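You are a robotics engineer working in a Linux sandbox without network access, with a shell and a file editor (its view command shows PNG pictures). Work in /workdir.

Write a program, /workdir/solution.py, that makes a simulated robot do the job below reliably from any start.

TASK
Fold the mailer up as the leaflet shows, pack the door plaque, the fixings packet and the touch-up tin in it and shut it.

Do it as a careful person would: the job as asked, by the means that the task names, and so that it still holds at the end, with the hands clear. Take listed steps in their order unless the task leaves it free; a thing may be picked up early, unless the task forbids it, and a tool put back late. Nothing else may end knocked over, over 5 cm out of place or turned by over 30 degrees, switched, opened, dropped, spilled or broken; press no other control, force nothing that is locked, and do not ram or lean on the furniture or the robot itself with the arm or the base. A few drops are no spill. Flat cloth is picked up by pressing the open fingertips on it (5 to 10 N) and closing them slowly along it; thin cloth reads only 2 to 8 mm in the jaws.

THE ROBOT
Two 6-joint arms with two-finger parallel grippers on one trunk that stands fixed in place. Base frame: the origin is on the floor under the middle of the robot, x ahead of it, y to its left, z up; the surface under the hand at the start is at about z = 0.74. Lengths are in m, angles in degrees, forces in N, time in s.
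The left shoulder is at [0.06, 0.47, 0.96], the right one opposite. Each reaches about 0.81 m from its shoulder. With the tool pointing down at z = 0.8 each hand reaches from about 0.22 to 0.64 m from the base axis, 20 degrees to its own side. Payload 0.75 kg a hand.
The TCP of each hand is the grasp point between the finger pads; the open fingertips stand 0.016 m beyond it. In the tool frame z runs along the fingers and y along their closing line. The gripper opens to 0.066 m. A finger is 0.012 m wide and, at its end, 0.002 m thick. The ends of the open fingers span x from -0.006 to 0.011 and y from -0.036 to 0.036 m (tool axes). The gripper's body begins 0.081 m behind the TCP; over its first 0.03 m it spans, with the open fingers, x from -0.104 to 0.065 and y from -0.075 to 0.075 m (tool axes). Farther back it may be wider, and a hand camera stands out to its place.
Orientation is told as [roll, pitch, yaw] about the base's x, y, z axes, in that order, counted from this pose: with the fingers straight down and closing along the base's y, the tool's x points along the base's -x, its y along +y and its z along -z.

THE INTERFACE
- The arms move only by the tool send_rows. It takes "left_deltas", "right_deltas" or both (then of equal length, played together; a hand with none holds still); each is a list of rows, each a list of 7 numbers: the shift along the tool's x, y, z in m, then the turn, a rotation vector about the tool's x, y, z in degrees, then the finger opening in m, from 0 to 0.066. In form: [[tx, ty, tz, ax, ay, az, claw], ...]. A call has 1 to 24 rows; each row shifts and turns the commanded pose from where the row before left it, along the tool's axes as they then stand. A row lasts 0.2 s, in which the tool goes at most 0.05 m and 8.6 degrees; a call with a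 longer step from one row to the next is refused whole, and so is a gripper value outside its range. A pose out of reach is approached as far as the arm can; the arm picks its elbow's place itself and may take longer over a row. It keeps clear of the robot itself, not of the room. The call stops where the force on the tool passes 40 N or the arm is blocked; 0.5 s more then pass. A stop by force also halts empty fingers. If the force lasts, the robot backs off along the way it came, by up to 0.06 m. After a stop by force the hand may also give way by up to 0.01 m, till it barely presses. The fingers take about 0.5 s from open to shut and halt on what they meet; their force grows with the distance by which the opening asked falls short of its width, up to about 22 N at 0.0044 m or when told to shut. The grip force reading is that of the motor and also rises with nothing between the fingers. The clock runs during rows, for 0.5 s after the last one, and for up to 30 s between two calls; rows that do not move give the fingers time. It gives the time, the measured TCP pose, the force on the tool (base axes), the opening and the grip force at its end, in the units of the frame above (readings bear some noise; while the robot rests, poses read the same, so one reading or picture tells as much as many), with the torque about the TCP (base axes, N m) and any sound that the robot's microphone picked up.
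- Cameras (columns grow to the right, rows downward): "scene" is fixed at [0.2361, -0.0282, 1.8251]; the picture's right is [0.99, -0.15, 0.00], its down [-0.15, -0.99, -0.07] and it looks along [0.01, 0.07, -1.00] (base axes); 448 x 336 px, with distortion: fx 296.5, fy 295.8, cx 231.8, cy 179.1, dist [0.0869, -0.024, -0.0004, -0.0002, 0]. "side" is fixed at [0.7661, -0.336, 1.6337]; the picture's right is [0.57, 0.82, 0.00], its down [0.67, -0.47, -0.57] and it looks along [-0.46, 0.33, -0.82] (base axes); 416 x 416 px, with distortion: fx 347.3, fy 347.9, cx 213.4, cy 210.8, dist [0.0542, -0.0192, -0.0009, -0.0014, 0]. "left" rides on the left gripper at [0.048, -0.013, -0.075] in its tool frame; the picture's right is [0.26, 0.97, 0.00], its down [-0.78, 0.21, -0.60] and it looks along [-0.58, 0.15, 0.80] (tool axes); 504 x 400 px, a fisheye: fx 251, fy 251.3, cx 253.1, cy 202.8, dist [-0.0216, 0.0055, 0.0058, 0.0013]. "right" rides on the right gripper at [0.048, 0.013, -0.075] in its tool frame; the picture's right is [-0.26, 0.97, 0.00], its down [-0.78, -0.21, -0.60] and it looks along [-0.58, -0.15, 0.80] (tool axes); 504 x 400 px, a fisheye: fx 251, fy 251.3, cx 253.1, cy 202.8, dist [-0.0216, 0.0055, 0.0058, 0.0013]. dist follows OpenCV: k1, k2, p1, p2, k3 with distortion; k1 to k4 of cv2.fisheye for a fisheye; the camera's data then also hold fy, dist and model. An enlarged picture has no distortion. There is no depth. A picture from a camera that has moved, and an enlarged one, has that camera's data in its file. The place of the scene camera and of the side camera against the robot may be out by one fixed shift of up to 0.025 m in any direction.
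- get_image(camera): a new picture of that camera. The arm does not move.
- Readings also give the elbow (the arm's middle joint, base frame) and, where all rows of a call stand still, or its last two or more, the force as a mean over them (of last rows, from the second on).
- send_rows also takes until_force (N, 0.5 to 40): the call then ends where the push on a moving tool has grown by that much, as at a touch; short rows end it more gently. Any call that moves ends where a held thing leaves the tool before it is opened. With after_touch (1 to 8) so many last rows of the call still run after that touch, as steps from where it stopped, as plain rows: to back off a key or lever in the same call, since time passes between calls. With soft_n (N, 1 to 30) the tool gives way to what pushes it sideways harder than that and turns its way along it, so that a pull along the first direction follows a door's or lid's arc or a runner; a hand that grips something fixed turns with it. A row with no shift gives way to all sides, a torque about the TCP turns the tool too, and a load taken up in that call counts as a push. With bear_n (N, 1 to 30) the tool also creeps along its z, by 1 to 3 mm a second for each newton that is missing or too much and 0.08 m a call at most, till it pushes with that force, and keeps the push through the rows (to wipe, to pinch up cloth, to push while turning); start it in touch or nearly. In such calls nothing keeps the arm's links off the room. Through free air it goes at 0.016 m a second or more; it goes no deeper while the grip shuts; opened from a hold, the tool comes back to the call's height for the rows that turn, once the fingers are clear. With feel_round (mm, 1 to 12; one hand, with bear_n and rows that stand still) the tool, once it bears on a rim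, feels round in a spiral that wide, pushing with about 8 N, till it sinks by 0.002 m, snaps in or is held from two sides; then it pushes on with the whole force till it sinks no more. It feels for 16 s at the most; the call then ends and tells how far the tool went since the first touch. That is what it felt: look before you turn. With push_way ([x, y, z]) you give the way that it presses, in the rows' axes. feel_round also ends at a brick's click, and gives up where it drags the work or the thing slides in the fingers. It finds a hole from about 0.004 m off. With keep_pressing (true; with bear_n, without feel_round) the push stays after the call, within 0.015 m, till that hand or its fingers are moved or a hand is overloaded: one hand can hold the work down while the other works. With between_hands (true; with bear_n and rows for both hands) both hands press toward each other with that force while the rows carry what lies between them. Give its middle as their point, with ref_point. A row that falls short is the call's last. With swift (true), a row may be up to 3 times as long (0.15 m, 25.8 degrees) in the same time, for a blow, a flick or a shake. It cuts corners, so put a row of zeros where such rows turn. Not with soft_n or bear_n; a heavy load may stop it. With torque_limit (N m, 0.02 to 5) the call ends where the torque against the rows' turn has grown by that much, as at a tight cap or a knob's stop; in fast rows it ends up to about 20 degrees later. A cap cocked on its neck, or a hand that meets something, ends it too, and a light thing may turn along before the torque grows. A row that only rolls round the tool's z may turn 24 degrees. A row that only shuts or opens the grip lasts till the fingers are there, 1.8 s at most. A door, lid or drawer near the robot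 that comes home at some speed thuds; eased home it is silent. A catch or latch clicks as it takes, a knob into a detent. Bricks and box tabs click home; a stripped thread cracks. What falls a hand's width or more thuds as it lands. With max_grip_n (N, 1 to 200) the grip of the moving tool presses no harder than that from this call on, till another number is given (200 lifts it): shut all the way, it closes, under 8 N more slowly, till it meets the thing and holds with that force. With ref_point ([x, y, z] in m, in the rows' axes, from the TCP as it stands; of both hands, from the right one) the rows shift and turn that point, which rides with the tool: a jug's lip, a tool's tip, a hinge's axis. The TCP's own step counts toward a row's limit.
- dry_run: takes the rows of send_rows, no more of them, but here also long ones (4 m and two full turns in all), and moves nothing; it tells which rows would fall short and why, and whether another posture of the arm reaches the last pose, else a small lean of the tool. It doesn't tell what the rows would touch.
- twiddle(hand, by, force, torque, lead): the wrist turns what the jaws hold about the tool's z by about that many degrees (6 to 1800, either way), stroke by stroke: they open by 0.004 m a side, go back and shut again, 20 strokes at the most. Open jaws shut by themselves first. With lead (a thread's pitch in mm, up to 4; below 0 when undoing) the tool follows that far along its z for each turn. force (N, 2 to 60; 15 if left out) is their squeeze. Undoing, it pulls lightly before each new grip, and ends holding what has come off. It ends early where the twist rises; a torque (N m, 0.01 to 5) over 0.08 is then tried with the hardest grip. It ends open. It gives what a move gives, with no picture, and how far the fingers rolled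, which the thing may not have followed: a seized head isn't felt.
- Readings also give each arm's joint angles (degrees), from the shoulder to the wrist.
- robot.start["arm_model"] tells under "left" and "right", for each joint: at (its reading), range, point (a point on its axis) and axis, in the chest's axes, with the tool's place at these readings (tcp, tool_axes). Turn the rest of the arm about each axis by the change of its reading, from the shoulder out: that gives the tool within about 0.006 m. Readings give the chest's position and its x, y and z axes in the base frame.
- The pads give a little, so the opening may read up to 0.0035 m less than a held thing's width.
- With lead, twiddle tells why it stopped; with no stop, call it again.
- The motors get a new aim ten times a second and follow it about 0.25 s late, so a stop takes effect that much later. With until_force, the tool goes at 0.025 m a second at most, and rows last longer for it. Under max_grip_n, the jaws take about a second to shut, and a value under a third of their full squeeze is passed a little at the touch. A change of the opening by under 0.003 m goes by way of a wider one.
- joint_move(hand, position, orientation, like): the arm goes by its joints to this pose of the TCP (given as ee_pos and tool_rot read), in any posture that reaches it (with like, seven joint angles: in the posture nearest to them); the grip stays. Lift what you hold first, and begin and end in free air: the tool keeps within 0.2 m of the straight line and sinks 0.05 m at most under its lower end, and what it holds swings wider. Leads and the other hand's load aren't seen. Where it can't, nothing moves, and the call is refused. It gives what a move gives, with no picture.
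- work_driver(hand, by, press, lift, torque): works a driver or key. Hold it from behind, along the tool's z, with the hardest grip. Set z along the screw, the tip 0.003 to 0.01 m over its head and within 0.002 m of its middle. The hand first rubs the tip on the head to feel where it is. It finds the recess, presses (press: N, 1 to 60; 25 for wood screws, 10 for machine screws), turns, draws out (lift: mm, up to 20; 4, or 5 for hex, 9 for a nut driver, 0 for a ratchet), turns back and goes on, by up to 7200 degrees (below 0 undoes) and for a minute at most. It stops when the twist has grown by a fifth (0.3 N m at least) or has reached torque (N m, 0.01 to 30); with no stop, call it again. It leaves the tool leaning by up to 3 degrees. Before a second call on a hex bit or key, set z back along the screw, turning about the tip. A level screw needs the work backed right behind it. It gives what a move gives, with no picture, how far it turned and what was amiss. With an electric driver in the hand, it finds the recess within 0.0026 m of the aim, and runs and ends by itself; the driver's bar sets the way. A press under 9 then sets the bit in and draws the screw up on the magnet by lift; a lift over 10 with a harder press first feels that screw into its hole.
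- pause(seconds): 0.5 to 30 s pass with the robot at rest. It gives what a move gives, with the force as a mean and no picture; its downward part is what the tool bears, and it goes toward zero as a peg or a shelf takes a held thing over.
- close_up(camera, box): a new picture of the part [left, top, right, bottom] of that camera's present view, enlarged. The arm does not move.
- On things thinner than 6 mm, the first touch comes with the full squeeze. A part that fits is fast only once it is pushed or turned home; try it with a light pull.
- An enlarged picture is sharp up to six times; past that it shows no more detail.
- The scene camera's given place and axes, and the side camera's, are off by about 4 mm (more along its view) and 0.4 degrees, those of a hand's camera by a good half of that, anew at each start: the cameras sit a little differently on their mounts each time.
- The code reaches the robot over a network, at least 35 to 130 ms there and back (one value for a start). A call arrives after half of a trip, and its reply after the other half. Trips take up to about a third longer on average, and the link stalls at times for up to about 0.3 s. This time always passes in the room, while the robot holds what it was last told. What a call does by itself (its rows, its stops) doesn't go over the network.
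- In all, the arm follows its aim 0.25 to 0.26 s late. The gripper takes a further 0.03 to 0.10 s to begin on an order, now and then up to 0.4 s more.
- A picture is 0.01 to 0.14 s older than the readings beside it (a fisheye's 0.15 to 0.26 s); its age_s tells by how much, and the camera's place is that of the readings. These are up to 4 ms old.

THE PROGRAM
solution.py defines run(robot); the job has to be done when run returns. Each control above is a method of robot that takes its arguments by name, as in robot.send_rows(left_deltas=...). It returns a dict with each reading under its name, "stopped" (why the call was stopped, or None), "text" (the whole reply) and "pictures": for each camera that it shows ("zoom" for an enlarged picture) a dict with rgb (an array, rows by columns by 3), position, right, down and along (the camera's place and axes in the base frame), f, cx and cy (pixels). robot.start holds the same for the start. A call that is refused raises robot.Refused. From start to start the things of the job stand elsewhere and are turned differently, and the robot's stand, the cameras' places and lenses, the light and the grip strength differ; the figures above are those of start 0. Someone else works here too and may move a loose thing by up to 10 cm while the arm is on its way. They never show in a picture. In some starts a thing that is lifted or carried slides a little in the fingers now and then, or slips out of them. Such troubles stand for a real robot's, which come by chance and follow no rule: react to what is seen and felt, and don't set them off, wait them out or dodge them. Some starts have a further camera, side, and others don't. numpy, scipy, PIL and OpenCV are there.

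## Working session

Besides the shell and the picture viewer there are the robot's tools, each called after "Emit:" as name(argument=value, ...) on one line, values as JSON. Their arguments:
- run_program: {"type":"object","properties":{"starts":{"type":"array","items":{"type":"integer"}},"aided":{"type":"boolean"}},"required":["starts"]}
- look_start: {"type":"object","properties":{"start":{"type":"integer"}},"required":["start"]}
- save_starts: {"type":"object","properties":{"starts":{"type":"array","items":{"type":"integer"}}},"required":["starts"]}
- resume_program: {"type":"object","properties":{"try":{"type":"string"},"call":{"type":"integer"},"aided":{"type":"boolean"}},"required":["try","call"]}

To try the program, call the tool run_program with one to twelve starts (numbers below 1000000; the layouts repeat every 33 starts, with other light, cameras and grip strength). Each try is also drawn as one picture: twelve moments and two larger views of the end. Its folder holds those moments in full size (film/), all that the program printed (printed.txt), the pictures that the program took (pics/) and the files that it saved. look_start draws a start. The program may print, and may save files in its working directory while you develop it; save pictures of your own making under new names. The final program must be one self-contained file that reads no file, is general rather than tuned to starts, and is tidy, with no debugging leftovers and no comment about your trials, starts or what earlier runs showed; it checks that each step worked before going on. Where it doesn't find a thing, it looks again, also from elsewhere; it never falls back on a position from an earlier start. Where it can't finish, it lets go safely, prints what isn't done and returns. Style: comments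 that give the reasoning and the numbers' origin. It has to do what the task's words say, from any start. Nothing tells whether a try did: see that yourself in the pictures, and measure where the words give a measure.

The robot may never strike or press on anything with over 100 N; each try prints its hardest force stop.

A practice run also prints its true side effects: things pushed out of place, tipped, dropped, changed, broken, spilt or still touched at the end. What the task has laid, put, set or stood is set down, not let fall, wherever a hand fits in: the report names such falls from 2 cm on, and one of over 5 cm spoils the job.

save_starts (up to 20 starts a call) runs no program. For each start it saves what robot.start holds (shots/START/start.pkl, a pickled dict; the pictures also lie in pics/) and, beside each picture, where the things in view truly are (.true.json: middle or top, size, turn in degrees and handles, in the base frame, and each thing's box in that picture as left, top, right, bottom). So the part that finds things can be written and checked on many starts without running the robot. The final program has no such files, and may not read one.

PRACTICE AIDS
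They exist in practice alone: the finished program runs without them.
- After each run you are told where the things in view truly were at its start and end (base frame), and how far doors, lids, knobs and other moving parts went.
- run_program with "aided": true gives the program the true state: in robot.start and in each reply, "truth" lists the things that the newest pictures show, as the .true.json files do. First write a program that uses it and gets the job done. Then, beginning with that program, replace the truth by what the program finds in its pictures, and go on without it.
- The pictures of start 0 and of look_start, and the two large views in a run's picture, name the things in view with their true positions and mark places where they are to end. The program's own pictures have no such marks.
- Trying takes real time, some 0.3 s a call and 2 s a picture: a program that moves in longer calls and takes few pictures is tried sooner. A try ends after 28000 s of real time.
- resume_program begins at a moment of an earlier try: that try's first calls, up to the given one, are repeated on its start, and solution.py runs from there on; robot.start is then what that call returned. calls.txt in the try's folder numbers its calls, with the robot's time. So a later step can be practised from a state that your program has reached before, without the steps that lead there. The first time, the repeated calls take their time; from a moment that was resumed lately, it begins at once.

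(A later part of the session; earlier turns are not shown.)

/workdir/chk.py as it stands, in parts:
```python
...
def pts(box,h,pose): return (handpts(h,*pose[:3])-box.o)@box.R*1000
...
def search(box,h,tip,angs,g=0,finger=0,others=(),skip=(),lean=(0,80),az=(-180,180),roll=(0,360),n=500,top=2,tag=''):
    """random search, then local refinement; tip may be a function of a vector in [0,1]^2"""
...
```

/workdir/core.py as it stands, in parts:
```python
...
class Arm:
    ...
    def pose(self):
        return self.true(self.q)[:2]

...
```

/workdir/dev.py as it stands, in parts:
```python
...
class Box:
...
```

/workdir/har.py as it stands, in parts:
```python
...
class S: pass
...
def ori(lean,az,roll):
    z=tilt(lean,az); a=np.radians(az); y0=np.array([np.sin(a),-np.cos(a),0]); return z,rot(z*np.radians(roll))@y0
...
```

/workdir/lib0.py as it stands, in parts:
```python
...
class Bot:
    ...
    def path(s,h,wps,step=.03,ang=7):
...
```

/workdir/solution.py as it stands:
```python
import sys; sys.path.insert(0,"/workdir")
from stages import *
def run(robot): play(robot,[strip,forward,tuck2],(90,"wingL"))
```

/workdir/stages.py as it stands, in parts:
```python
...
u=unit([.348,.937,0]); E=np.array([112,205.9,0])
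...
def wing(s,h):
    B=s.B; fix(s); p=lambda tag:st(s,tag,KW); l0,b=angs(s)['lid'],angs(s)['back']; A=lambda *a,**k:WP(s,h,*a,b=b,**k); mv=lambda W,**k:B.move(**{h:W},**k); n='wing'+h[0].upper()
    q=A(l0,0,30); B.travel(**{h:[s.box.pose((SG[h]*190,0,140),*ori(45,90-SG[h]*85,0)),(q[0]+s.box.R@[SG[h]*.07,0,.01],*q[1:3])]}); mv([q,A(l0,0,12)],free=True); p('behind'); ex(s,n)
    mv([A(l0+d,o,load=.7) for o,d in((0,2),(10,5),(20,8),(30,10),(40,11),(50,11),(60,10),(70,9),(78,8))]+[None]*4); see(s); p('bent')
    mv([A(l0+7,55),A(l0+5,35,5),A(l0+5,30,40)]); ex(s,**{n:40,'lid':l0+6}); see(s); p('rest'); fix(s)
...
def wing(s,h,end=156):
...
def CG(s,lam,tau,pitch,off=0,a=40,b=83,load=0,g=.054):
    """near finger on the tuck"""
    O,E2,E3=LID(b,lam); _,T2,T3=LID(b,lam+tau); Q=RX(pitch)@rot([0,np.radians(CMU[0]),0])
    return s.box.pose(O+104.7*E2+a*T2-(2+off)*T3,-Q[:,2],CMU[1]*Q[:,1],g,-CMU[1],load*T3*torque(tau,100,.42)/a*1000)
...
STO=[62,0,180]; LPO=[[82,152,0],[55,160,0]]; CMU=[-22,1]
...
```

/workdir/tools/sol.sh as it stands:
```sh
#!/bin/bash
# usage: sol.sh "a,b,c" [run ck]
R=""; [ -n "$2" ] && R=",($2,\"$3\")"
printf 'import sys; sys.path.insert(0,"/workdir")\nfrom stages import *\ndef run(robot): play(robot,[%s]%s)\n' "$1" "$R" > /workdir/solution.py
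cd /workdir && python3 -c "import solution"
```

```bash
cd /workdir; cat vis.py vis2.py lib0.py; cat >> stages.py <<'E'
def wingR(s): wing(s,'right',166)
def wingL(s): wing(s,'left',166)
E
tools/sol.sh wingR,slideL3,unholdL,holdR,wingL,strip,forward,tuck2 86 tuck1
```

```text
import numpy as np, cv2
from scipy.spatial.transform import Rotation as Rot
from lib0 import project
def rot(v): return cv2.Rodrigues(np.asarray(v,float))[0]
T=1.5
def _panels():
    P={}
    def sym(h): return h+[(-x,y) for x,y in h[::-1]]
    notch=[(11*np.cos(a),-118.7+11*np.sin(a)) for a in np.radians([90,67,45,22,0])]
    # name: parent, pivot, axis, outline
    P['floor']=(None,None,None,sym([(93.3,-54),(93.3,54)]))
    P['front']=('floor',(0,-54),(-1,0),sym(notch[1:]+[(89.9,-118.7),(89.9,-54)]))
    P['back']=('floor',(0,54),(1,0),sym([(89.9,54),(89.9,118.9)]))
    P['lid']=('back',(0,118.9),(1,0),sym([(82,118.9),(82,223.6)]))
    P['tuck']=('lid',(0,223.6),(1,0),sym([(77,223.6)]+[(55+22*np.cos(a),260+22*np.sin(a)) for a in np.radians([0,22,45,67,90])]))
    ear=[(89.9,57.2),(135.5,57.2),(139,61),(139,100.4),(114.5,114.7),(89.9,116)]
    for s,n in((1,'R'),(-1,'L')):
        def add(name,parent,x,poly): P[name+n]=(parent,(s*x,0),(0,-s),[(s*a,b) for a,b in poly])
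        add('outer','floor',93.3,[(93.3,-54),(98,-55),(158.3,-55),(158.3,55),(98,55),(93.3,54)])
        add('top','outer'+n,158.3,[(158.3,-50.5),(165.2,-50.5),(165.2,50.5),(158.3,50.5)])
        h=[(165.2,-50),(226.8,-48),(226.8,-39),(230.2,-36.5),(230.2,-20),(226.8,-17.5)]
        add('inner','top'+n,165.2,h+[(a,-b) for a,b in h[::-1]])
        add('earB','back',89.9,ear); add('earF','front',89.9,[(a,-b) for a,b in ear])
        add('wing','lid',82,[(82,122),(90,122.3),(96.5,124.8),(109.3,132.6),(118.6,141),(128.3,152.5),(137.3,165.4),(137.3,196.5),(82,217)])
    out={}
    for k,(pa,pv,ax,poly) in P.items():
        poly=np.array(poly,float)
        if cv2.contourArea(poly.astype(np.float32),True)<0: poly=poly[::-1]
        out[k]=dict(parent=pa,poly=poly,pivot=None if pv is None else np.array([*pv,0.]),axis=None if ax is None else np.array([*ax,0.]))
    return out
PANELS=_panels()
def _samples(step=5):
    for k,p in PANELS.items():
        pts=[];tan=[];free=[]
        for a,b in zip(p['poly'],np.roll(p['poly'],-1,0)):
            L=np.linalg.norm(b-a); t=(b-a)/L; n=np.array([t[1],-t[0]]); m=max(1,int(L/step))
            if L<4: continue
            for i in range(m):
                q=a+t*L*(i+.5)/m
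                pts.append([*q,0]); tan.append([*t,0])
                free.append(not any(cv2.pointPolygonTest(o['poly'].astype(np.float32),tuple(map(float,q+.6*n)),False)>0 for j,o in PANELS.items() if j!=k))
        if k=='floor':
            for sx in(1,-1):
                for sy in(1,-1):
                    for d in(-7.5,-2.5,2.5,7.5):
                        for e in(1,-1): pts.append([sx*86.4+e*2.5,sy*28.2+d,0]); tan.append([0,-e,0]); free.append(True)
                    for e in(1,-1): pts.append([sx*86.4,sy*28.2+e*11.4,0]); tan.append([e,0,0]); free.append(True)
        p['pts'],p['tan'],p['free']=np.array(pts),np.array(tan),np.array(free)
_samples()
def fold(ang):
    """4x4 placement of each panel in the box frame (mm) for hinge angles in degrees"""
    F={}
    for k,p in PANELS.items():
        M=np.eye(4)
        if p['parent']:
            R=rot(p['axis']*np.radians(ang.get(k,0))); M[:3,:3]=R; M[:3,3]=p['pivot']-R@p['pivot']; M=F[p['parent']]@M
        F[k]=M
    return F
FLAT=np.vstack([p['pts'][p['free']] for p in PANELS.values()])+[0,0,T]
FLATN=np.cross(np.vstack([p['tan'][p['free']] for p in PANELS.values()]),[0,0,1])
def sample(img,uv):
    uv=np.asarray(uv,np.float32); sh=uv.shape[:-1]; uv=uv.reshape(-1,2); n=len(uv)
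    pad=(-n)%1000; uv=np.vstack([uv,np.zeros((pad,2),np.float32)]).reshape(-1,1000,2)
    return cv2.remap(img,uv,None,cv2.INTER_LINEAR,borderMode=cv2.BORDER_CONSTANT,borderValue=float('nan')).reshape(-1)[:n].reshape(sh)
def classes(rgb):
    """+1 card, -1 coloured background, 0 dark"""
    f=cv2.GaussianBlur(rgb.astype(np.float32),(0,0),1)+4; lo=f.min(2); 
    top=np.percentile(lo,97); white=np.median(f[lo>.85*top],0)
    g=f/white; sat=1-g.min(2)/g.max(2)
    S=np.zeros(lo.shape,np.float32); S[(sat>.25)&(g.max(2)>.2)]=-1; S[(sat<.18)&(g.min(2)>.55)]=1
    return S,g
def moved(c,w,t,about):
    R=rot(w); d=dict(c)
    for k in('right','down','along'): d[k]=R@c[k]
    d['position']=about+R@(c['position']-about)+t
    return d
def fit_cam(c,o,Rb,about,coarse=True):
    """true camera pose from the flat blank; turn about `about` and shift"""
    S,g=classes(c['rgb']); W=lambda P:o+P@Rb.T/1000
    x=np.zeros(6)
    if coarse:
        Sb=cv2.GaussianBlur(S,(0,0),2); Pi,Po=W(FLAT[::3]-6*FLATN[::3]),W(FLAT[::3]+6*FLATN[::3]); PP=np.vstack([Pi,Po]); sg=np.r_[np.ones(len(Pi)),-np.ones(len(Po))]
        G=np.radians(np.arange(-8,8.1,2)); best=-1e9
        for w in np.stack(np.meshgrid(G,G,G),-1).reshape(-1,3):
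            s=np.nansum(sample(Sb,project(moved(c,w,0,about),PP))*sg)
            if s>best: best,x[:3]=s,w
    I=np.ascontiguousarray(cv2.GaussianBlur(g.min(2),(0,0),.7)).astype(np.float32)
    P=W(FLAT); N=FLATN@Rb.T; sig=np.array([.1,.1,.1,.02,.02,.02])
    for r in(16,12,8,6,4,3,3):
        cc=moved(c,x[:3],x[3:],about); uv=project(cc,P); t=project(cc,P+np.cross([0,0,1],N)*.001)-uv
        n=np.stack([t[:,1],-t[:,0]],1); n/=np.linalg.norm(n,axis=1,keepdims=True); n*=np.sign(np.sum(n*(project(cc,P+N*.001)-uv),1))[:,None]
        d=np.arange(-r-2,r+2.1,.5); pr=sample(I,uv[:,None]+d[None,:,None]*n[:,None])
        gr=(pr[:,:-4]-pr[:,4:])*(pr[:,:-4]>.55); gr=np.nan_to_num(gr); dd=d[2:-2]
        j=np.argmax(gr*np.exp(-.5*(dd/r)**2)*(np.abs(dd)<=r),1); j=np.clip(j,1,len(dd)-2); i=np.arange(len(j))
        a,b_,e=gr[i,j-1],gr[i,j],gr[i,j+1]; off=dd[j]+.5*np.clip(.5*(a-e)/np.minimum(a-2*b_+e,-1e-6),-1,1)
        ok=(b_>.15)&np.isfinite(pr).all(1)&((P-cc['position'])@cc['along']>0)
        if ok.sum()<12: return None
        tg=uv+off[:,None]*n
        for it in range(4):
            f=lambda x:np.sum((project(moved(c,x[:3],x[3:],about),P[ok])-tg[ok])*n[ok],1)
            r0=f(x); J=np.stack([(f(x+1e-5*e)-r0)/1e-5 for e in np.eye(6)],1); w=1/(1+(r0/max(.6,r/6))**2)**2
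            H=J.T@(J*w[:,None])+np.diag(1/sig**2); x=x-np.linalg.solve(H,J.T@(w*r0)+x/sig**2)
    return dict(x=x,n=int((np.abs(r0)<1).sum()),rms=float(np.sqrt(np.sum(w*r0**2)/w.sum())),cov=np.linalg.inv(H),cam=moved(c,x[:3],x[3:],about),res=r0,ok=ok)
def draw(c,o,Rb,ang={},sc=1,col=(255,0,0)):
    im=cv2.resize(c['rgb'],None,fx=sc,fy=sc,interpolation=cv2.INTER_CUBIC); F=fold(ang)
    for k,p in PANELS.items():
        P=(p['pts']+[0,0,T])@F[k][:3,:3].T+F[k][:3,3]
        for u in (project(c,o+P@Rb.T/1000)+.5)*sc-.5:
            if np.all(np.abs(u)<5000): cv2.circle(im,tuple(np.round(u).astype(int).tolist()),1,col,-1)
    return im
from core import *
from vis import PANELS, fold, FLAT, FLATN, sample, classes, T, draw

def finger_edges(gap):
    P, along = [], []
    for s in (1, -1):
        a, b = np.array([7.74, 0, 16.3]), np.array([-1.69, 0, 16.3])
        for p, q, ts in ((a, b, np.linspace(.2, .8, 6)), (b, np.array([-17.95, 4.27, -30]), np.linspace(.06, .8, 10)),
                         (np.array([14.47, 14.4, -15]), a + [0, 2.14, 0], np.linspace(.2, .92, 10))):
            P += [((p + (q - p) * t) / 1000 + [0, gap / 2, 0]) * [1, s, 1] for t in ts]
            along += [unit(q - p) * [s, 1, s]] * len(ts)
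    return np.array(P), np.array(along)

def gauss_newton(f, x, prior, scale, rounds=3):
    for _ in range(rounds):
        r = f(x)
        J = np.stack([(f(x + 1e-5 * e) - r) / 1e-5 for e in np.eye(len(x))], 1)
        w = 1 / (1 + (r / scale) ** 2) ** 2
        H = J.T @ (J * w[:, None])
        x = x - np.linalg.solve(H + np.diag(prior ** -2.), J.T @ (w * r) + x / prior ** 2)
    return x, r, H

def fit_mount(c, gap):
    I = cv2.GaussianBlur(np.minimum(c["rgb"][..., 0], 150).astype(np.float32), (0, 0), .6)
    P, along = finger_edges(gap)
    x = np.zeros(6)
    for r in (20, 12, 8, 5, 3, 2, 2):
        cc = nudged(c, x, c["position"])
        uv = project(cc, P)
        t = project(cc, P + along * 1e-4) - uv
        n = t[:, ::-1] * [-1, 1] / np.linalg.norm(t, axis=1, keepdims=True)
        d = np.arange(-r - 1.5, r + 1.6, .25)
        prof = sample(I, uv[:, None] + d[:, None] * n[:, None])
        rise = prof[:, 12:] - prof[:, :-12]
        target, ok = uv + d[6:-6][rise.argmax(1)][:, None] * n, rise.max(1) > 15
        x, res, H = gauss_newton(lambda x: np.sum((project(nudged(c, x, c["position"]), P) - target) * n, 1)[ok],
                                 x, 3 * Arm.PRIOR[11:], max(.5, r / 5))
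    return x, H, np.sum(np.abs(res) < .7) / len(P)

def cam_axes(c):
    return np.stack([c["right"], c["down"], c["along"]], 1)

def sqrt_info(H, floor):
    C = np.linalg.inv(H + np.eye(len(H))) + np.diag(floor ** 2)
    return np.linalg.cholesky(np.linalg.inv(C)).T

def fit_arm(arm, views, mount, box_o, box_R):
    """views: (q, camera in tool axes, fitted camera in the world, point it was fitted about, information)"""
    def residuals(th):
        out = [th / Arm.PRIOR, mount[1] @ (th[11:] - mount[0])]
        for q, c_tool, seen, about, W in views:
            c = arm.camera(c_tool, q, th)
            Q = cam_axes(seen) @ cam_axes(c).T
            r = W @ np.r_[rotvec(Q), seen["position"] - about - Q @ (c["position"] - about)]
            out.append(r / (1 + r @ r / 25) ** .4)
        return np.concatenate(out)
    s = least_squares(residuals, arm.th, x_scale=Arm.PRIOR)
    return s.x, np.linalg.norm(s.fun[23:].reshape(-1, 6), axis=1)
import numpy as np, time
from scipy.spatial.transform import Rotation as Rot
np.set_printoptions(precision=4,suppress=True,linewidth=200)
R0=np.diag([-1.,1,-1])
def rpy2R(a): return Rot.from_euler('xyz',a,degrees=True).as_matrix()@R0
def R2rpy(R): return Rot.from_matrix(R@R0).as_euler('xyz',degrees=True)
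class Bot:
    def __init__(s,robot):
        s.r=robot; s.last=robot.start
        s.cmd={h:[np.array(s.last[h+'_ee_pos']),rpy2R(s.last[h+'_tool_rot']),min(.066,s.last[h+'_opening'])] for h in('left','right')}
    def meas(s,h): return np.array(s.last[h+'_ee_pos']),rpy2R(s.last[h+'_tool_rot'])
    def path(s,h,wps,step=.03,ang=7):
        p,R,g=s.cmd[h]; out=[]
        for w in wps:
            p2=p if w[0] is None else np.array(w[0],float); R2=R if w[1] is None else w[1]; g2=g if len(w)<3 or w[2] is None else w[2]
            rv=Rot.from_matrix(R.T@R2).as_rotvec()
            n=int(max(1,np.ceil(np.linalg.norm(p2-p)/step),np.ceil(np.degrees(np.linalg.norm(rv))/ang)))
            for i in range(1,n+1): out.append((p+(p2-p)*i/n,R@Rot.from_rotvec(rv*i/n).as_matrix(),g2))
            p,R,g=p2,R2,g2
        return out
    def go(s,left=None,right=None,step=.03,ang=7,**kw):
        P={h:s.path(h,w,step,ang) for h,w in(('left',left),('right',right)) if w}
        n=max(map(len,P.values()))
        for h in P: P[h]+= [P[h][-1]]*(n-len(P[h]))
        for k in range(0,n,24):
            a={}
            for h in P:
                p,R,g=s.cmd[h]; rows=[]
                for p2,R2,g2 in P[h][k:k+24]:
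                    rows.append([*map(float,R.T@(p2-p)),*map(float,Rot.from_matrix(R.T@R2).as_rotvec(degrees=True)),float(g2)]); p,R,g=p2,R2,g2
                a[h+'_deltas']=rows; s.cmd[h]=[p,R,g]
            s.last=s.r.send_rows(**a,**kw)
            if s.last['stopped']:
                print('STOP',s.last['stopped'])
                if 'measured one' in s.last['stopped']:
                    for h in s.cmd: s.cmd[h][:2]=s.meas(h)
                break
        return s.last
    def show(s,tag=''):
        for h in('left','right'):
            p,R=s.meas(h); c=s.cmd[h]
            print(tag,h,'t',s.last['time'],'p',p,'err mm',((p-c[0])*1000).round(1),'rot err',Rot.from_matrix(R@c[1].T).as_rotvec(degrees=True).round(1),'F',s.last[h+'_wrist_force'],'open',s.last[h+'_opening'])
import cv2
def project(c,P):
    P=np.atleast_2d(P)-c['position']; x=P@c['right'];y=P@c['down'];z=P@c['along']
    m=c.get('model'); fy=c.get('fy',c['f'])
    if m=='fisheye':
        r=np.hypot(x,y)+1e-12; th=np.arctan2(r,z); k=c['dist']
        d=th*(1+k[0]*th**2+k[1]*th**4+k[2]*th**6+k[3]*th**8); u,v=d*x/r,d*y/r
    else:
        u,v=x/z,y/z
        if m=='radial':
            k1,k2,p1,p2,k3=c['dist']; r2=u*u+v*v; s=1+k1*r2+k2*r2**2+k3*r2**3
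            u,v=u*s+2*p1*u*v+p2*(r2+2*u*u),v*s+p1*(r2+2*v*v)+2*p2*u*v
    return np.stack([c['f']*u+c['cx'],fy*v+c['cy']],1)
def zoom(robot,cam,c,P,half):
    u,v=project(c,P)[0]; H,W=c['rgb'].shape[:2]
    hw=half; hh=half*H/W
    u=min(max(u,hw),W-hw); v=min(max(v,hh),H-hh)
    return robot.close_up(camera=cam,box=[int(u-hw),int(v-hh),int(u+hw),int(v+hh)])
def frame(z,y):
    z=np.array(z,float);z/=np.linalg.norm(z); y=np.array(y,float);y-=z*(y@z);y/=np.linalg.norm(y)
    return np.stack([np.cross(y,z),y,z],1)
def truth(r):
    return {t['name']:t for t in r.get('truth',[])}
def angs(r):
    T=truth(r); o=[]
    for n in sorted(T):
        if 'now' in T[n] and abs(T[n]['now'])>.4: o.append(f"{''.join(w[0] if w in('left','right','front','back') and len(n.split())>3 else w[:5] for w in n.split()[1:])}={T[n]['now']}")
    m=T.get('mailer',{})
    return f"{m.get('centre')} {m.get('yaw')} t{m.get('tilt')} "+' '.join(o)
class MF:
    def __init__(s,r):
        m=truth(r)['mailer']; s.o=np.array([*m['centre'][:2],.740]); s.R=Rot.from_euler('z',m['yaw'],degrees=True).as_matrix()
    def p(s,x,y,z): return s.o+s.R@np.array([x,y,z])/1000
    def inv(s,p): return s.R.T@(p-s.o)*1000
    def pose(s,tip,z,y,g=0,finger=0):
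        R=s.R@frame(z,y)
        return (s.p(*tip)-R@np.array([0,finger*g/2,.016]),R,g)
    def tip(s,b,h,finger=0):
        p,R=b.meas(h); return s.inv(p+R@np.array([0,finger*b.last[h+'_opening']/2,.016])).round(1)
```

Emit:
resume_program(try="086_start27", call=183, aided=true)

```text
start 27: the program crashed; ended at 391 s after 63 calls; force stops 1, the hardest at 40 N; side effects: mailer lid is still touched; mailer flap is still touched; picture: runs/092_start27/film.png
truly, at the start (base frame, m): mailer middle [0.324, -0.002, 0.741], turned -87.0 degrees; door plaque middle [0.3, 0.336, 0.748], turned 127.0 degrees; mailer inside top [0.328, -0.002, 0.743], turned -87.0 degrees; fixings packet middle [0.381, -0.291, 0.748], turned 132.0 degrees; touch-up tin middle [0.486, -0.314, 0.748], turned -162.0 degrees; mailer left back ear middle [0.403, 0.116, 0.741], turned to 0.0 degrees (shut 90.0, open 0.0); mailer left lid wing middle [0.49, 0.112, 0.741], turned to 0.0 degrees (shut 90.0, open 0.0); mailer left outer wall middle [0.317, 0.124, 0.741], turned to -0.0 degrees (shut 90.0, open 0.0); mailer left wall top middle [0.316, 0.16, 0.741], turned to 0.0 degrees (shut 90.0, open 0.0); mailer back wall middle [0.41, 0.002, 0.741], turned to -0.0 degrees (shut 90.0, open 0.0); mailer left inner wall middle [0.314, 0.195, 0.741], turned to 0.0 degrees (shut 90.0, open 0.0); mailer lid middle [0.495, 0.006, 0.741], turned to -0.0 degrees (shut 90.0, open 0.0); mailer left front ear middle [0.233, 0.107, 0.741], turned to -0.0 degrees (shut 90.0, open 0.0); mailer tuck flap middle [0.576, 0.011, 0.741], turned to -0.0 degrees (shut 90.0, open 0.0); mailer front wall middle [0.238, -0.006, 0.741], turned to 0.0 degrees (shut 90.0, open 0.0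); mailer right back ear middle [0.414, -0.111, 0.741], turned to 0.0 degrees (shut 90.0, open 0.0)
truly, at the end (base frame, m): mailer middle [0.334, -0.01, 0.741], turned -92.0 degrees; door plaque middle [0.3, 0.336, 0.748], turned 127.0 degrees; mailer inside top [0.338, -0.01, 0.743], turned -92.0 degrees; fixings packet middle [0.399, -0.248, 0.748], turned 119.0 degrees; touch-up tin middle [0.486, -0.314, 0.748], turned -162.0 degrees; mailer lid middle [0.365, -0.011, 0.855], turned to 22.4 degrees (shut 90.0, open 0.0); mailer tuck flap middle [0.315, -0.009, 0.901], turned to 68.5 degrees (shut 90.0, open 0.0); mailer right wall top middle [0.331, -0.1, 0.806], turned to 93.6 degrees (shut 90.0, open 0.0); mailer right lid wing middle [0.341, -0.091, 0.845], turned to 92.0 degrees (shut 90.0, open 0.0); mailer left lid wing middle [0.346, 0.072, 0.845], turned to 90.5 degrees (shut 90.0, open 0.0); mailer right outer wall middle [0.331, -0.103, 0.774], turned to 89.6 degrees (shut 90.0, open 0.0); mailer right front ear middle [0.298, -0.099, 0.775], turned to 89.4 degrees (shut 90.0, open 0.0); mailer right inner wall middle [0.331, -0.096, 0.774], turned to 85.8 degrees (shut 90.0, open 0.0); mailer right back ear middle [0.36, -0.101, 0.772], turned to 89.5 degrees (shut 90.0, open 0.0); mailer left wall top middle [0.336, 0.081, 0.807], turned to 79.6 degrees (shut 90.0, open 0.0); mailer back wall middle [0.387, -0.011, 0.774], turned to 91.2 degrees (shut 90.0, open 0.0)
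truly, parts that move: mailer left back ear turns from 90 (shut) to 0 (open) degrees: 0 at the start, 0 to 89.9 on the way, 89.4 at the end; mailer left lid wing turns from 90 (shut) to 0 (open) degrees: 0 at the start, 0 to 163.5 on the way, 90.5 at the end; mailer left outer wall turns from 90 (shut) to 0 (open) degrees: -0 at the start, -0 to 90.3 on the way, 89.6 at the end; mailer left wall top turns from 90 (shut) to 0 (open) degrees: 0 at the start, 0 to 81 on the way, 79.6 at the end; mailer back wall turns from 90 (shut) to 0 (open) degrees: -0 at the start, -0 to 91.2 on the way, 91.2 at the end; mailer left inner wall turns from 90 (shut) to 0 (open) degrees: 0 at the start, 0 to 99.6 on the way, 99.4 at the end; mailer lid turns from 90 (shut) to 0 (open) degrees: -0 at the start, -23.4 to 40.5 on the way, 22.4 at the end; mailer left front ear turns from 90 (shut) to 0 (open) degrees: -0 at the start, -0 to 89.9 on the way, 89.4 at the end
90,135]F[-1,-5,4] R[82,-33,73]F[2,-1,28] M[0,0,3]-0 t1 back=82.7 lid=-23.2 wingL=90.6 wingR=91.8
== strip call 222
behind 365s L[-59,115,125]F[-10,-21,6] R[81,-33,72]F[-2,2,28] M[0,-1,2]+0 t1 back=83.8 lid=-23.2 tuck=44.6 wingL=90.6 wingR=91.8
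25 367s L[-60,42,142]F[7,18,-2] R[81,-34,72]F[-2,1,28] M[0,-2,2]+0 t1 lid=20 tuck=44.6 wingL=90.6 wingR=91.8
72 370s L[-60,14,126]F[0,20,20] R[80,-35,72]F[-3,1,28] M[-1,-4,2]+2 t1 lid=40.5 tuck=44.6 wingL=90.6 wingR=91.7
rest 373s L[-139,63,148]F[5,16,-8] R[80,-35,72]F[-2,2,28] M[-1,-5,2]+2 t0 back=84.6 lid=17.2 wingL=90.6 wingR=91.8
== forward call 233
ready 379s L[-1,10,197]F[18,15,0] R[80,-33,72]F[-1,2,29] M[0,0,2]+0 t0 back=84.6 front=84.7 lid=17.2 tuck=44.7 wingL=90.5 wingR=91.7
bent 382s L[-1,-24,99]F[5,3,11] R[80,-33,72]F[-2,1,27] M[0,-1,1]+0 t0 back=84.7 front=84.7 lid=40.3 tuck=122.4 wingL=90.5 wingR=92.2
entered 384s L[-1,-19,83]F[7,8,11] R[80,-33,72]F[-2,1,28] M[0,-1,1]+0 t0 front=84.8 lid=40.5 tuck=110.7 wingL=90.5 wingR=92.3
on lid 386s L[-2,-34,88]F[-13,9,23] R[80,-34,71]F[-2,0,30] M[0,-2,1]+0 t0 front=85 lid=40.5 tuck=65.2 wingL=90.5 wingR=92.4
   >> 390.6 ['stopped in row 5 (left hand): the force on the tool passed its limit at 40 N (the readings are from after the stop); the commanded pose is now the measured one']
Traceback (most recent call last):
  File "solution.py", line 3, in run
    def run(robot): play(robot,[wingR,slideL3,unholdL,holdR,wingL,strip,forward,tuck2],(86,"tuck1"))
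                    ~~~~^^^^^^^^^^^^^^^^^^^^^^^^^^^^^^^^^^^^^^^^^^^^^^^^^^^^^^^^^^^^^^^^^^^^^^^^^^^^
  File "/workdir/har.py", line 24, in play
    f(s); save(s,f.__name__)
    ~^^^
  File "/workdir/stages.py", line 549, in tuck2
    B.move(left=[L(88,8,.066,9),L(94,2,.066,11),L(99,0,.066,13),None,None]); see(s); p('pressed'); ex(s,*s.skip,lid=95,tuck=90)
    ~~~~~~^^^^^^^^^^^^^^^^^^^^^^^^^^^^^^^^^^^^^^^^^^^^^^^^^^^^^^^^^^^^^^^^^
  File "/workdir/core.py", line 233, in move
    return self.send(plan, **opts)
           ~~~~~~~~~^^^^^^^^^^^^^^
  File "/workdir/core.py", line 276, in send
    raise Trouble(r["stopped"] or "out of reach")
core.Trouble: stopped in row 5 (left hand): the force on the tool passed its limit at 40 N (the readings are from after the stop); the commanded pose is now the measured one
```

```bash
cd /workdir; grep -n "==\|rest" runs/092_start27/printed.txt | cut -c1-200; cat >> stages.py <<'E'
def ST(s,dz=0,F=0,dx=0,g=.028): return s.box.pose((89+dx,-32,72+dz),*ori(*STO),g,0,(-.15*F,0,-F))
E
tools/sol.sh strip,forward,tuck2 92 wingL
```

```text
5:rest 292s L[-89,5,29]F[-1,0,22] R[172,93,137]F[2,-13,4] M[0,-2,2]-0 t0 back=82.6 lid=-22 wingL=0.2 wingR=92
6:== wingR call 192
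8:== slideL3 call 195
10:== unholdL call 198
12:== holdR call 201
16:rest 335s L[-171,95,135]F[-2,-13,4] R[90,-5,33]F[-1,0,22] M[2,0,3]-0 t1 back=82.6 lid=-23.2 wingL=90.7 wingR=91.8
17:== wingL call 210
19:== strip call 222
23:rest 373s L[-139,63,148]F[5,16,-8] R[80,-35,72]F[-2,2,28] M[-1,-5,2]+2 t0 back=84.6 lid=17.2 wingL=90.6 wingR=91.8
24:== forward call 233
```

Emit:
resume_program(try="092_start27", call=210, aided=true)

```text
start 27: the program ran to its end; ended at 418 s after 46 calls; force stops 0; side effects: mailer front is still touched; picture: runs/093_start27/film.png
truly, at the start (base frame, m): mailer middle [0.324, -0.002, 0.741], turned -87.0 degrees; door plaque middle [0.3, 0.336, 0.748], turned 127.0 degrees; mailer inside top [0.328, -0.002, 0.743], turned -87.0 degrees; fixings packet middle [0.381, -0.291, 0.748], turned 132.0 degrees; touch-up tin middle [0.486, -0.314, 0.748], turned -162.0 degrees; mailer left back ear middle [0.403, 0.116, 0.741], turned to 0.0 degrees (shut 90.0, open 0.0); mailer left lid wing middle [0.49, 0.112, 0.741], turned to 0.0 degrees (shut 90.0, open 0.0); mailer left outer wall middle [0.317, 0.124, 0.741], turned to -0.0 degrees (shut 90.0, open 0.0); mailer left wall top middle [0.316, 0.16, 0.741], turned to 0.0 degrees (shut 90.0, open 0.0); mailer back wall middle [0.41, 0.002, 0.741], turned to -0.0 degrees (shut 90.0, open 0.0); mailer left inner wall middle [0.314, 0.195, 0.741], turned to 0.0 degrees (shut 90.0, open 0.0); mailer lid middle [0.495, 0.006, 0.741], turned to -0.0 degrees (shut 90.0, open 0.0); mailer left front ear middle [0.233, 0.107, 0.741], turned to -0.0 degrees (shut 90.0, open 0.0); mailer tuck flap middle [0.576, 0.011, 0.741], turned to -0.0 degrees (shut 90.0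, open 0.0); mailer front wall middle [0.238, -0.006, 0.741], turned to 0.0 degrees (shut 90.0, open 0.0); mailer right back ear middle [0.414, -0.111, 0.741], turned to 0.0 degrees (shut 90.0, open 0.0)
truly, at the end (base frame, m): mailer middle [0.271, -0.002, 0.747], turned -56.0 degrees; door plaque middle [0.3, 0.336, 0.748], turned 127.0 degrees; mailer inside top [0.275, 0.0, 0.748], turned -56.0 degrees; fixings packet middle [0.399, -0.248, 0.748], turned 119.0 degrees; touch-up tin middle [0.486, -0.314, 0.748], turned -162.0 degrees; mailer right wall top middle [0.328, -0.073, 0.813], turned to 78.3 degrees (shut 90.0, open 0.0); mailer tuck flap middle [0.33, 0.038, 0.916], turned to 83.3 degrees (shut 90.0, open 0.0); mailer right outer wall middle [0.327, -0.077, 0.78], turned to 89.6 degrees (shut 90.0, open 0.0); mailer right front ear middle [0.297, -0.094, 0.785], turned to 89.4 degrees (shut 90.0, open 0.0); mailer right inner wall middle [0.323, -0.071, 0.782], turned to 101.0 degrees (shut 90.0, open 0.0); mailer right back ear middle [0.353, -0.055, 0.777], turned to 89.4 degrees (shut 90.0, open 0.0); mailer right lid wing middle [0.367, -0.035, 0.862], turned to 92.4 degrees (shut 90.0, open 0.0); mailer lid middle [0.34, 0.045, 0.855], turned to -2.3 degrees (shut 90.0, open 0.0); mailer left lid wing middle [0.275, 0.1, 0.862], turned to 90.7 degrees (shut 90.0, open 0.0); mailer left wall top middle [0.226, 0.077, 0.813], turned to 79.9 degrees (shut 90.0, open 0.0); mailer front wall middle [0.226, -0.033, 0.785], turned to 82.6 degrees (shut 90.0, open 0.0)
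truly, parts that move: mailer left back ear turns from 90 (shut) to 0 (open) degrees: 0 at the start, 0 to 89.7 on the way, 89.5 at the end; mailer left lid wing turns from 90 (shut) to 0 (open) degrees: 0 at the start, 0 to 164.1 on the way, 90.7 at the end; mailer left outer wall turns from 90 (shut) to 0 (open) degrees: -0 at the start, -0 to 90.1 on the way, 89.6 at the end; mailer left wall top turns from 90 (shut) to 0 (open) degrees: 0 at the start, 0 to 81.1 on the way, 79.9 at the end; mailer back wall turns from 90 (shut) to 0 (open) degrees: -0 at the start, -0 to 82.7 on the way, 82.5 at the end; mailer left inner wall turns from 90 (shut) to 0 (open) degrees: 0 at the start, 0 to 99.6 on the way, 99.4 at the end; mailer lid turns from 90 (shut) to 0 (open) degrees: -0 at the start, -23.3 to 14.7 on the way, -2.3 at the end; mailer left front ear turns from 90 (shut) to 0 (open) degrees: -0 at the start, -0 to 89.7 on the way, 89.4 at the end
pressed 350s L[-177,92,135]F[0,-6,3] R[88,-31,73]F[0,7,28] M[0,0,1]-0 t0 back=82.6 wingL=91 wingR=92.6
== strip call 221
behind 363s L[-60,115,127]F[-9,-20,7] R[88,-32,73]F[1,5,29] M[0,0,1]-0 t0 lid=-23.1 tuck=44.6 wingL=91 wingR=92.6
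25 366s L[-61,40,143]F[7,17,-7] R[88,-34,72]F[1,3,28] M[-5,-9,2]+5 t0 lid=14.7 tuck=44.7 wingL=90.9 wingR=92.6
72 369s L[-62,-12,99]F[-1,5,4] R[88,-34,71]F[0,2,28] M[-16,-60,3]+34 t1 back=82.7 lid=6.6 tuck=44.8 wingL=90.9 wingR=92.6
rest 372s L[-138,64,149]F[5,16,-8] R[88,-34,71]F[1,2,29] M[-16,-60,3]+34 t1 back=82.7 lid=3 tuck=44.8 wingL=90.9 wingR=92.6
== forward call 232
ready 379s L[-1,51,208]F[2,0,6] R[99,-35,71]F[3,0,30] M[0,1,3]-1 t1 back=82.7 front=84.3 lid=-3.7 tuck=44.1 wingL=90.8 wingR=92.6
bent 382s L[-3,-20,87]F[2,-1,5] R[99,-36,71]F[1,1,29] M[1,4,2]-3 t0 back=82.6 front=84.3 lid=-6.2 tuck=85.8 wingL=90.8 wingR=92.5
entered 384s L[1,-22,66]F[-14,6,4] R[99,-36,71]F[2,1,28] M[2,4,2]-3 t0 back=82.6 front=84.3 lid=6.5 tuck=83.8 wingL=90.8
on lid 386s L[-3,-59,60]F[18,-2,-4] R[98,-36,71]F[0,1,28] M[-6,-7,2]+4 t0 back=82.6 front=82.6 lid=-3
pressed 391s L[-8,-64,53]F[7,0,16] R[150,-30,90]F[-2,-2,-6] M[-4,-12,1]+1 t0 back=82.5 front=82.5 lid=-10.4
free 397s L[1,-69,150]F[-1,-1,-9] R[151,-29,92]F[0,1,-6] M[5,-25,7]+1 t6 front=82.5 lid=-2.3 tuck=83.3 wingL=90.7 wingR=92.5
later 418s L[3,-69,157]F[5,-2,-4] R[151,-27,95]F[0,3,-3] M[5,-25,7]+1 t6 front=82.6 lid=-2.3 tuck=83.3 wingL=90.7 wingR=92.4
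== tuck2 call 256
```

```bash
cd /workdir; cat chk.py dry.py /tmp/d9.py
```

```text
"""offline reach / clearance checks"""
import os; os.environ['OPENBLAS_NUM_THREADS']='1'
from dev import *
from scipy.spatial import cKDTree
def boxpts(x,y,z,d=5):
    g=[np.linspace(a,b,max(2,int((b-a)/d)+1)) for a,b in(x,y,z)]
    P=np.stack(np.meshgrid(*g),-1).reshape(-1,3)
    on=np.any([(P[:,i]==g[i][0])|(P[:,i]==g[i][-1]) for i in range(3)],0); return P[on]
def finger():
    P=[]
    for h in np.r_[0:30:2,30:85:4]:
        w=np.interp(h,[0,46,60,85],[4.7,19.5,27,27]); cx=np.interp(h,[0,46],[3,1.5])
        yi=np.interp(h,[0,60,85],[0,6,6]); yo=np.interp(h,[0,47,55,85],[2.1,24,25.5,25.5]); wo=np.interp(h,[0,31,60,85],[4.7,12,20,20])
        for t in np.linspace(-1,1,7): P+=[[cx+t*w,yi,16.3-h],[cx+t*wo,yo,16.3-h]]
        for s in(1,-1):
            for t in(.33,.66): P.append([cx+s*(w+(wo-w)*t),yi+(yo-yi)*t,16.3-h])
    return np.array(P)
FING=finger()
def BODY(h):
    s=-1 if h=='left' else 1
    return np.vstack([boxpts((-20,20),(-73,73),(-105,-72),7),boxpts((42,65),(s*13-14,s*13+14),(-95,-64),7),boxpts((20,55),(-10,10),(-120,-95),9),
      boxpts((-104,-55),(-23,23),(-135,-84),8),boxpts((-60,-20),(-20,20),(-150,-110),9),boxpts((-30,30),(-38,38),(-200,-105),10)])
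BODYS={h:BODY(h) for h in HANDS}
def handpts(h,p,R,g):
    F=FING+[0,g*500,0]; return p+np.vstack([F,F*[1,-1,1],BODYS[h]])@R.T/1000
TIPMASK=np.r_[FING[:,2]>12,FING[:,2]>12,np.zeros(len(BODYS['left']),bool)]
DM={}
for k,p in PANELS.items():
    lo=p['poly'].min(0)-40; n=((p['poly'].max(0)+40-lo)*2).astype(int); im=np.full(n[::-1],255,np.uint8); cv2.fillPoly(im,[np.round((p['poly']-lo)*2).astype(np.int32)],0)
    DM[k]=(lo,n-1,cv2.distanceTransform(im,cv2.DIST_L2,5)/2)
FC={}
def paneldist(P,ang):
    """P in box frame mm -> {panel: clearance of each point}"""
    out={}; key=tuple(sorted(ang.items()))
    if key not in FC: FC[key]=fold(ang)
    if ang.get('nose'): P=(P-[0,-54,1.5])@rot([np.radians(ang['nose']),0,0])+[0,-54,1.5]
    if ang.get('pitch'): P=(P-[0,54,1.5])@rot([-np.radians(ang['pitch']),0,0])+[0,54,1.5]
    for k,M in FC[key].items():
        Q=(P-([0,0,1.5]+M[:3,3]))@M[:3,:3]; lo,n,D=DM[k]; i=np.clip((Q[:,:2]-lo)*2+.5,0,n).astype(int)
        out[k]=np.hypot(D[i[:,1],i[:,0]],np.maximum(np.abs(Q[:,2])-1.5,0))
    return out
START=pickle.load(open('/workdir/shots/27/start.pkl','rb'))
ARMS={h:Arm(h,START) for h in HANDS}
def check(box,ang,tag='',near=8,q0=None,**poses):
    s=f'{tag:10s}'; P={}
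    for h,(p,R,g,*_) in poses.items():
        a=ARMS[h]; q=a.q
        p0,R0,_=a.fk(q); dr=rotvec(R0.T@R)
        for t in np.linspace(0,1,8)[1:]:
            if q is not None: q=a.ik(p0+(p-p0)*t,R0@rot(dr*t),q)
        s+=f' {h[0].upper()}:'+('NOIK' if q is None else str(np.degrees(q).round().astype(int).tolist()).replace(' ','')+('LIM' if np.any(q<a.limits[:,0]+.05)|np.any(q>a.limits[:,1]-.05) else ''))
        W=handpts(h,p,R,g); P[h]=(W-box.o)@box.R*1000
        s+=f' lowbody{P[h][2*len(FING):,2].min():.0f}'
        for k,d in paneldist(P[h],ang).items():
            m=d[~TIPMASK].min()
            if m<near and not (k=='floor' and m>3): s+=f' {k}={m:.0f}'
    if len(P)==2: s+=f' | hands {cKDTree(P["left"]).query(P["right"])[0].min():.0f}'
    print(s); return P
def picture(scenes,out='/workdir/view/a.png',sc=.9):
    rows=[]
    for P,ang in scenes:
        ims=[]
        for u,v,o in(((1,0,0),(0,1,0),(270,290)),((1,0,0),(0,0,1),(270,400)),((0,1,0),(0,0,1),(240,400))):
            im=np.full((int(440*sc),int(540*sc),3),255,np.uint8); pr=lambda Q:(np.stack([Q@u+o[0],o[1]-Q@v],1)*sc).astype(int)
            for h,c in(('left',(200,120,0)),('right',(0,120,230))):
                for x,y in pr(P[h]) if h in P else []: cv2.circle(im,(int(x),int(y)),1,c,-1)
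            for k,M in fold(ang).items():
                Q=np.c_[PANELS[k]['poly'],np.zeros(len(PANELS[k]['poly']))]@M[:3,:3].T+M[:3,3]+[0,0,1.5]; cv2.polylines(im,[pr(Q).astype(np.int32)],True,(0,0,0),1,cv2.LINE_AA)
            ims.append(im)
        rows.append(np.hstack(ims))
    cv2.imwrite(out,np.vstack(rows))
def ori(lean,az,roll):
    """tool z, y: leaning toward az; roll=0: fingers close along the level line across the lean, camera up; 90: closing in the lean's plane"""
    z=tilt(lean,az); a=np.radians(az); y0=np.array([np.sin(a),-np.cos(a),0]); return z,rot(z*np.radians(roll))@y0
def solve(h,p,R):
    a=ARMS[h]; best=None
    for q0 in (a.q,a.q+[0,.3,0,.8,-.5,0],a.q+[0,.3,0,-.8,-.5,0]):
        q=a.ik(p,R,q0)
        if q is None: continue
        q=(q+np.pi)%(2*np.pi)-np.pi
        if q[4]<0: q=q+[0,0,0,np.pi,-2*q[4],np.pi]; q=(q+np.pi)%(2*np.pi)-np.pi
        return q
HGT=np.r_[16.3-FING[:,2],16.3-FING[:,2]]
def margins(box,h,pose,angs,others=(),skip=()):
    p,R,g=pose[:3]; W=handpts(h,p,R,g); P=(W-box.o)@box.R*1000; n=2*len(FING); m={}
    m['table']=P[n:,2].min()-6; m['ftable']=((P[:n,2]-min(P[:n][HGT<3,2].min(),3))/np.maximum(HGT,1))[HGT>10].min()*100
    m['stand']=np.maximum(W[:,0]-.21,W[:,2]-.85).min()*1000
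    far=np.r_[HGT>14,np.ones(len(P)-n,bool)]; w=np.r_[np.clip(50/np.maximum(HGT,1),1,3),np.ones(len(P)-n)]
    for ang in angs:
        for k,d in paneldist(P[far],ang).items():
            if k not in skip: m[k]=min(m.get(k,99),((d-(0 if True else 2))*w[far]).min())
    for O in others: m['hand']=min(m.get('hand',99),O.query(P)[0].min()-8)
    return m,P
def jm(h,pose):
    q=solve(h,*pose[:2]); a=ARMS[h]
    if q is None: return {'ik':-99},None
    d=np.degrees(q); lim=np.degrees(a.limits)
    J=a.fk(q)[2]; M=np.linalg.solve(J@J.T+1e-4*np.eye(6),J)[3:]; fr=max(np.linalg.norm(M@[0,3,e*3.2,0,0,0]) for e in(1,-1))
    return {'force':(30-fr)*1.5,'shoulder':(66-d[1])*2,'elbow':d[2]-35,'wrist':min(d[4]-10,120-d[4])*2,'roll':165-abs(d[5]),'fore':150-abs(d[3])},d
def best(box,h,tip,angs,g=0,finger=0,others=(),skip=(),leans=range(0,65,10),azs=range(0,360,15),rolls=range(0,360,30),top=4,cond=None):
    out=[]; trees=[cKDTree(O) for O in others]
    for l in leans:
        for az in (azs if l else list(azs)[:1]):
            for r in rolls:
                z,y=ori(l,az,r)
                if cond and not cond(z,y): continue
                pose=box.pose(tip,z,y,g,finger); W=handpts(h,*pose[:3])
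                if W[2*len(FING):,2].min()<TABLE+.005 or np.maximum(W[:,0]-.205,W[:,2]-.845).min()<0: continue
                m,P=margins(box,h,pose,angs,trees,skip); out.append([min(m.values()),l,az,r,m,pose])
    out.sort(key=lambda o:-o[0]); res=[]
    for o in out:
        if len(res)>=top and o[0]<res[top-1][0]: break
        j,q=jm(h,o[5]); o[4].update(j); o[0]=min(o[4].values()); res.append(o+[q]); res.sort(key=lambda o:-o[0])
    for o in res[:top]: print(f'  {h} {tip} lean {o[1]} az {o[2]} roll {o[3]}:',' '.join(f'{k}={v:.0f}' for k,v in sorted(o[4].items(),key=lambda kv:kv[1])[:4]),None if o[6] is None else o[6].round().astype(int).tolist())
    return res
def pts(box,h,pose): return (handpts(h,*pose[:3])-box.o)@box.R*1000
def report(box,h,pose,angs,tag='',others=(),skip=()):
    m,P=margins(box,h,pose,angs,[cKDTree(O) for O in others],skip); j,q=jm(h,pose); m.update(j)
    print(tag,h,' '.join(f'{k}={v:.0f}' for k,v in sorted(m.items(),key=lambda kv:kv[1])[:5]),None if q is None else q.round().astype(int).tolist()); return P

def search(box,h,tip,angs,g=0,finger=0,others=(),skip=(),lean=(0,80),az=(-180,180),roll=(0,360),n=500,top=2,tag=''):
    """random search, then local refinement; tip may be a function of a vector in [0,1]^2"""
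    rs=np.random.RandomState(0); trees=[cKDTree(O) for O in others]; lo,hi=np.array([lean,az,roll,(0,1),(0,1)],float).T; T=tip if callable(tip) else lambda u:tip
    def f(x,floor=-1e9):
        pose=box.pose(T(x[3:]),*ori(*x[:3]),g,finger); m,P=margins(box,h,pose,angs,trees,skip); q=None
        if min(m.values())>floor: j,q=jm(h,pose); m.update(j)
        v=np.array(list(m.values()),float); return v.min()+.05*np.minimum(v,15).mean(),x,m,q
    C=[]
    for i in range(n): C.append(f(lo+(hi-lo)*rs.rand(5),0 if i>20 else -1e9)); 
    C=sorted([c for c in C if c[3] is not None],key=lambda c:-c[0])[:top+2]; R=[]
    for c in C:
        for i in range(90):
            d=f(np.clip(c[1]+rs.randn(5)*[5,8,12,.25,.25]*(1-i/110),lo,hi),c[0]-1)
            if d[3] is not None and d[0]>c[0]: c=d
        R.append(c)
    for v,x,m,q in sorted(R,key=lambda c:-c[0])[:top]: print(f'{tag} {h} {np.round(T(x[3:])).astype(int).tolist()} ori{tuple(np.round(x[:3]).astype(int).tolist())}:',' '.join(f'{k}={v:.0f}' for k,v in sorted(m.items(),key=lambda kv:kv[1])[:4]),q.round().astype(int).tolist(),flush=True)
"""dry run of stages: clearances along every move"""
import sys; sys.path.insert(0,'/workdir')
import chk, har, stages, inspect
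from chk import *
def run(names,box,ang,start=None,thr=5,pic=None):
    s=har.S(); s.box=box; s.ang=dict(ang); s.skip=(); B=s.B=Body(type('R',(),dict(start=START,pause=lambda *a,**k:None,get_image=lambda *a,**k:None))())
    B.take=lambda r:r; B.reply={"text":"click"}; B.settle=lambda *a,**k:True; s.dry=True
    for h,pose in (start(s) if start else {}).items():
        a=B.arm[h]; a.goal_q=a.q=solve(h,*pose[:2]); a.grip=pose[2]
    def send(plan,**o):
        worst={}; n=len(next(iter(plan.values())))
        for i in range(n):
            P={}; M={}
            for h in plan: B.arm[h].side=np.clip(B.arm[h].side+(plan[h][i][0]-B.arm[h].goal_q)/np.radians(.3),-1,1)
            for h in plan: B.arm[h].goal_q,B.arm[h].grip,B.arm[h].push=plan[h][i]; B.arm[h].q=plan[h][i][0]
            for h,a in B.arm.items():
                pose=(*a.goal,a.grip)
                if h in plan:
                    m,P[h]=margins(s.box,h,pose,[s.ang],skip=('floor',)+tuple(k for k in s.skip if h=='right' or k not in('back','lid','earBR','wingR') or len(s.skip)<4)); d=np.degrees(a.goal_q); m.pop('ftable')
                    m.update(shoulder=(66-d[1])*2,elbow=d[2]-35,wrist=min(abs(d[4])-8,120-d[4])*2,roll=172-abs(d[5]))
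                    J=a.fk(a.goal_q)[2]; Fr=np.linalg.solve(J@J.T+1e-4*np.eye(6),J@(-a.side*[.5,3.4,3.7,.3,.3,.05]))[3:]-a.push; m['force']=35-np.linalg.norm(Fr)
                    M.update({h[0].upper()+k:v for k,v in m.items()})
                else: P[h]=pts(s.box,h,pose)
            M['hands']=cKDTree(P['left']).query(P['right'])[0].min()-8
            for k,v in M.items():
                if v<worst.get(k,(thr,))[0]: worst[k]=(v,i)
        f=[x for x in inspect.stack() if x.filename.endswith('stages.py') and x.function!='<lambda>'][0]
        if worst: print(f'{f.function}:{f.lineno} n={n}',' '.join(f'{k}={v:.0f}@{i}' for k,(v,i) in sorted(worst.items(),key=lambda kv:kv[1])))
        s.P=P; return True
    B.send=send
    for k in('st','see','shot','fix'): setattr(stages,k,lambda *a,**k:None)
    stages.angs=lambda s:s.ang
    sc=[]; stages.snap=lambda s:sc.append((s.P,dict(s.ang)))
    for n in names.split(','): getattr(stages,n)(s)
    if sc: picture(sc[:3],sc=.7)
    return s
import sys; sys.path.insert(0,'/workdir')
from dry import *
A=dict(back=83,front=84,lid=12,earFL=90,earFR=90,earBL=90,earBR=90,outerL=90,outerR=90,topL=82,topR=82,innerL=98,innerR=98,wingL=0,wingR=0,tuck=0)
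for code in sys.argv[2:] or ['']:
    print('--',code); bx=[.35,0,-90]; exec(code,dict(vars(stages),bx=bx))
    try: run(sys.argv[1],Box(bx[0],bx[1],np.radians(bx[2])),A,lambda s:dict(left=stages.SP(s,'left',0),right=stages.SP(s,'right',.03,z=100,Y=-30)))
    except Trouble as e: print(e)
```

```bash
cd /workdir; cat > /tmp/s1.py <<'E'
import sys; sys.path.insert(0,'/workdir')
from chk import *
import stages,har
s=har.S(); s.box=Box(.34,-.005,np.radians(-89))
A=dict(back=84,front=84,lid=17,earFL=90,earFR=90,earBL=90,earBR=90,outerL=90,outerR=90,topL=82,topR=82,innerL=98,innerR=98,wingL=92,wingR=92,tuck=45)
A2=dict(A,lid=60,tuck=105)
O=[pts(s.box,'left',q) for q in(stages.CG(s,17,45,5),stages.CG(s,45,55,5),stages.CG(s,60,107,16),stages.CG(s,75,107,31))]
search(s.box,'right',lambda u:(0+40*u[0],66,40+20*u[1]),[A,A2],others=O,lean=(20,80),az=(-20,90),top=3,tag='bs')
search(s.box,'right',lambda u:(0+40*u[0],66,40+20*u[1]),[A2],others=O[1:],lean=(10,80),az=(-20,90),top=3,tag='bs late')
E
python3 /tmp/s1.py
```

```text
bs right [40, 66, 46] ori(67, 23, 93): force=3 back=3 lid=3 earBR=5 [30, 55, 79, 77, 70, -38]
bs right [40, 66, 60] ori(59, 25, 4): lid=3 force=3 back=3 wingR=4 [31, 51, 79, 68, 67, -120]
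bs right [33, 66, 57] ori(74, 22, 102): force=3 table=3 back=3 lid=3 [29, 57, 79, 83, 74, -32]
bs late right [40, 66, 60] ori(30, 6, 149): lid=6 force=6 back=8 wingR=17 [41, 39, 86, 36, 44, 69]
bs late right [18, 66, 60] ori(44, 18, 330): force=4 lid=4 back=6 wingR=17 [38, 45, 81, 56, 53, -136]
bs late right [40, 66, 60] ori(60, 24, 0): force=3 back=3 lid=4 earBR=8 [31, 51, 80, 70, 67, -125]
```

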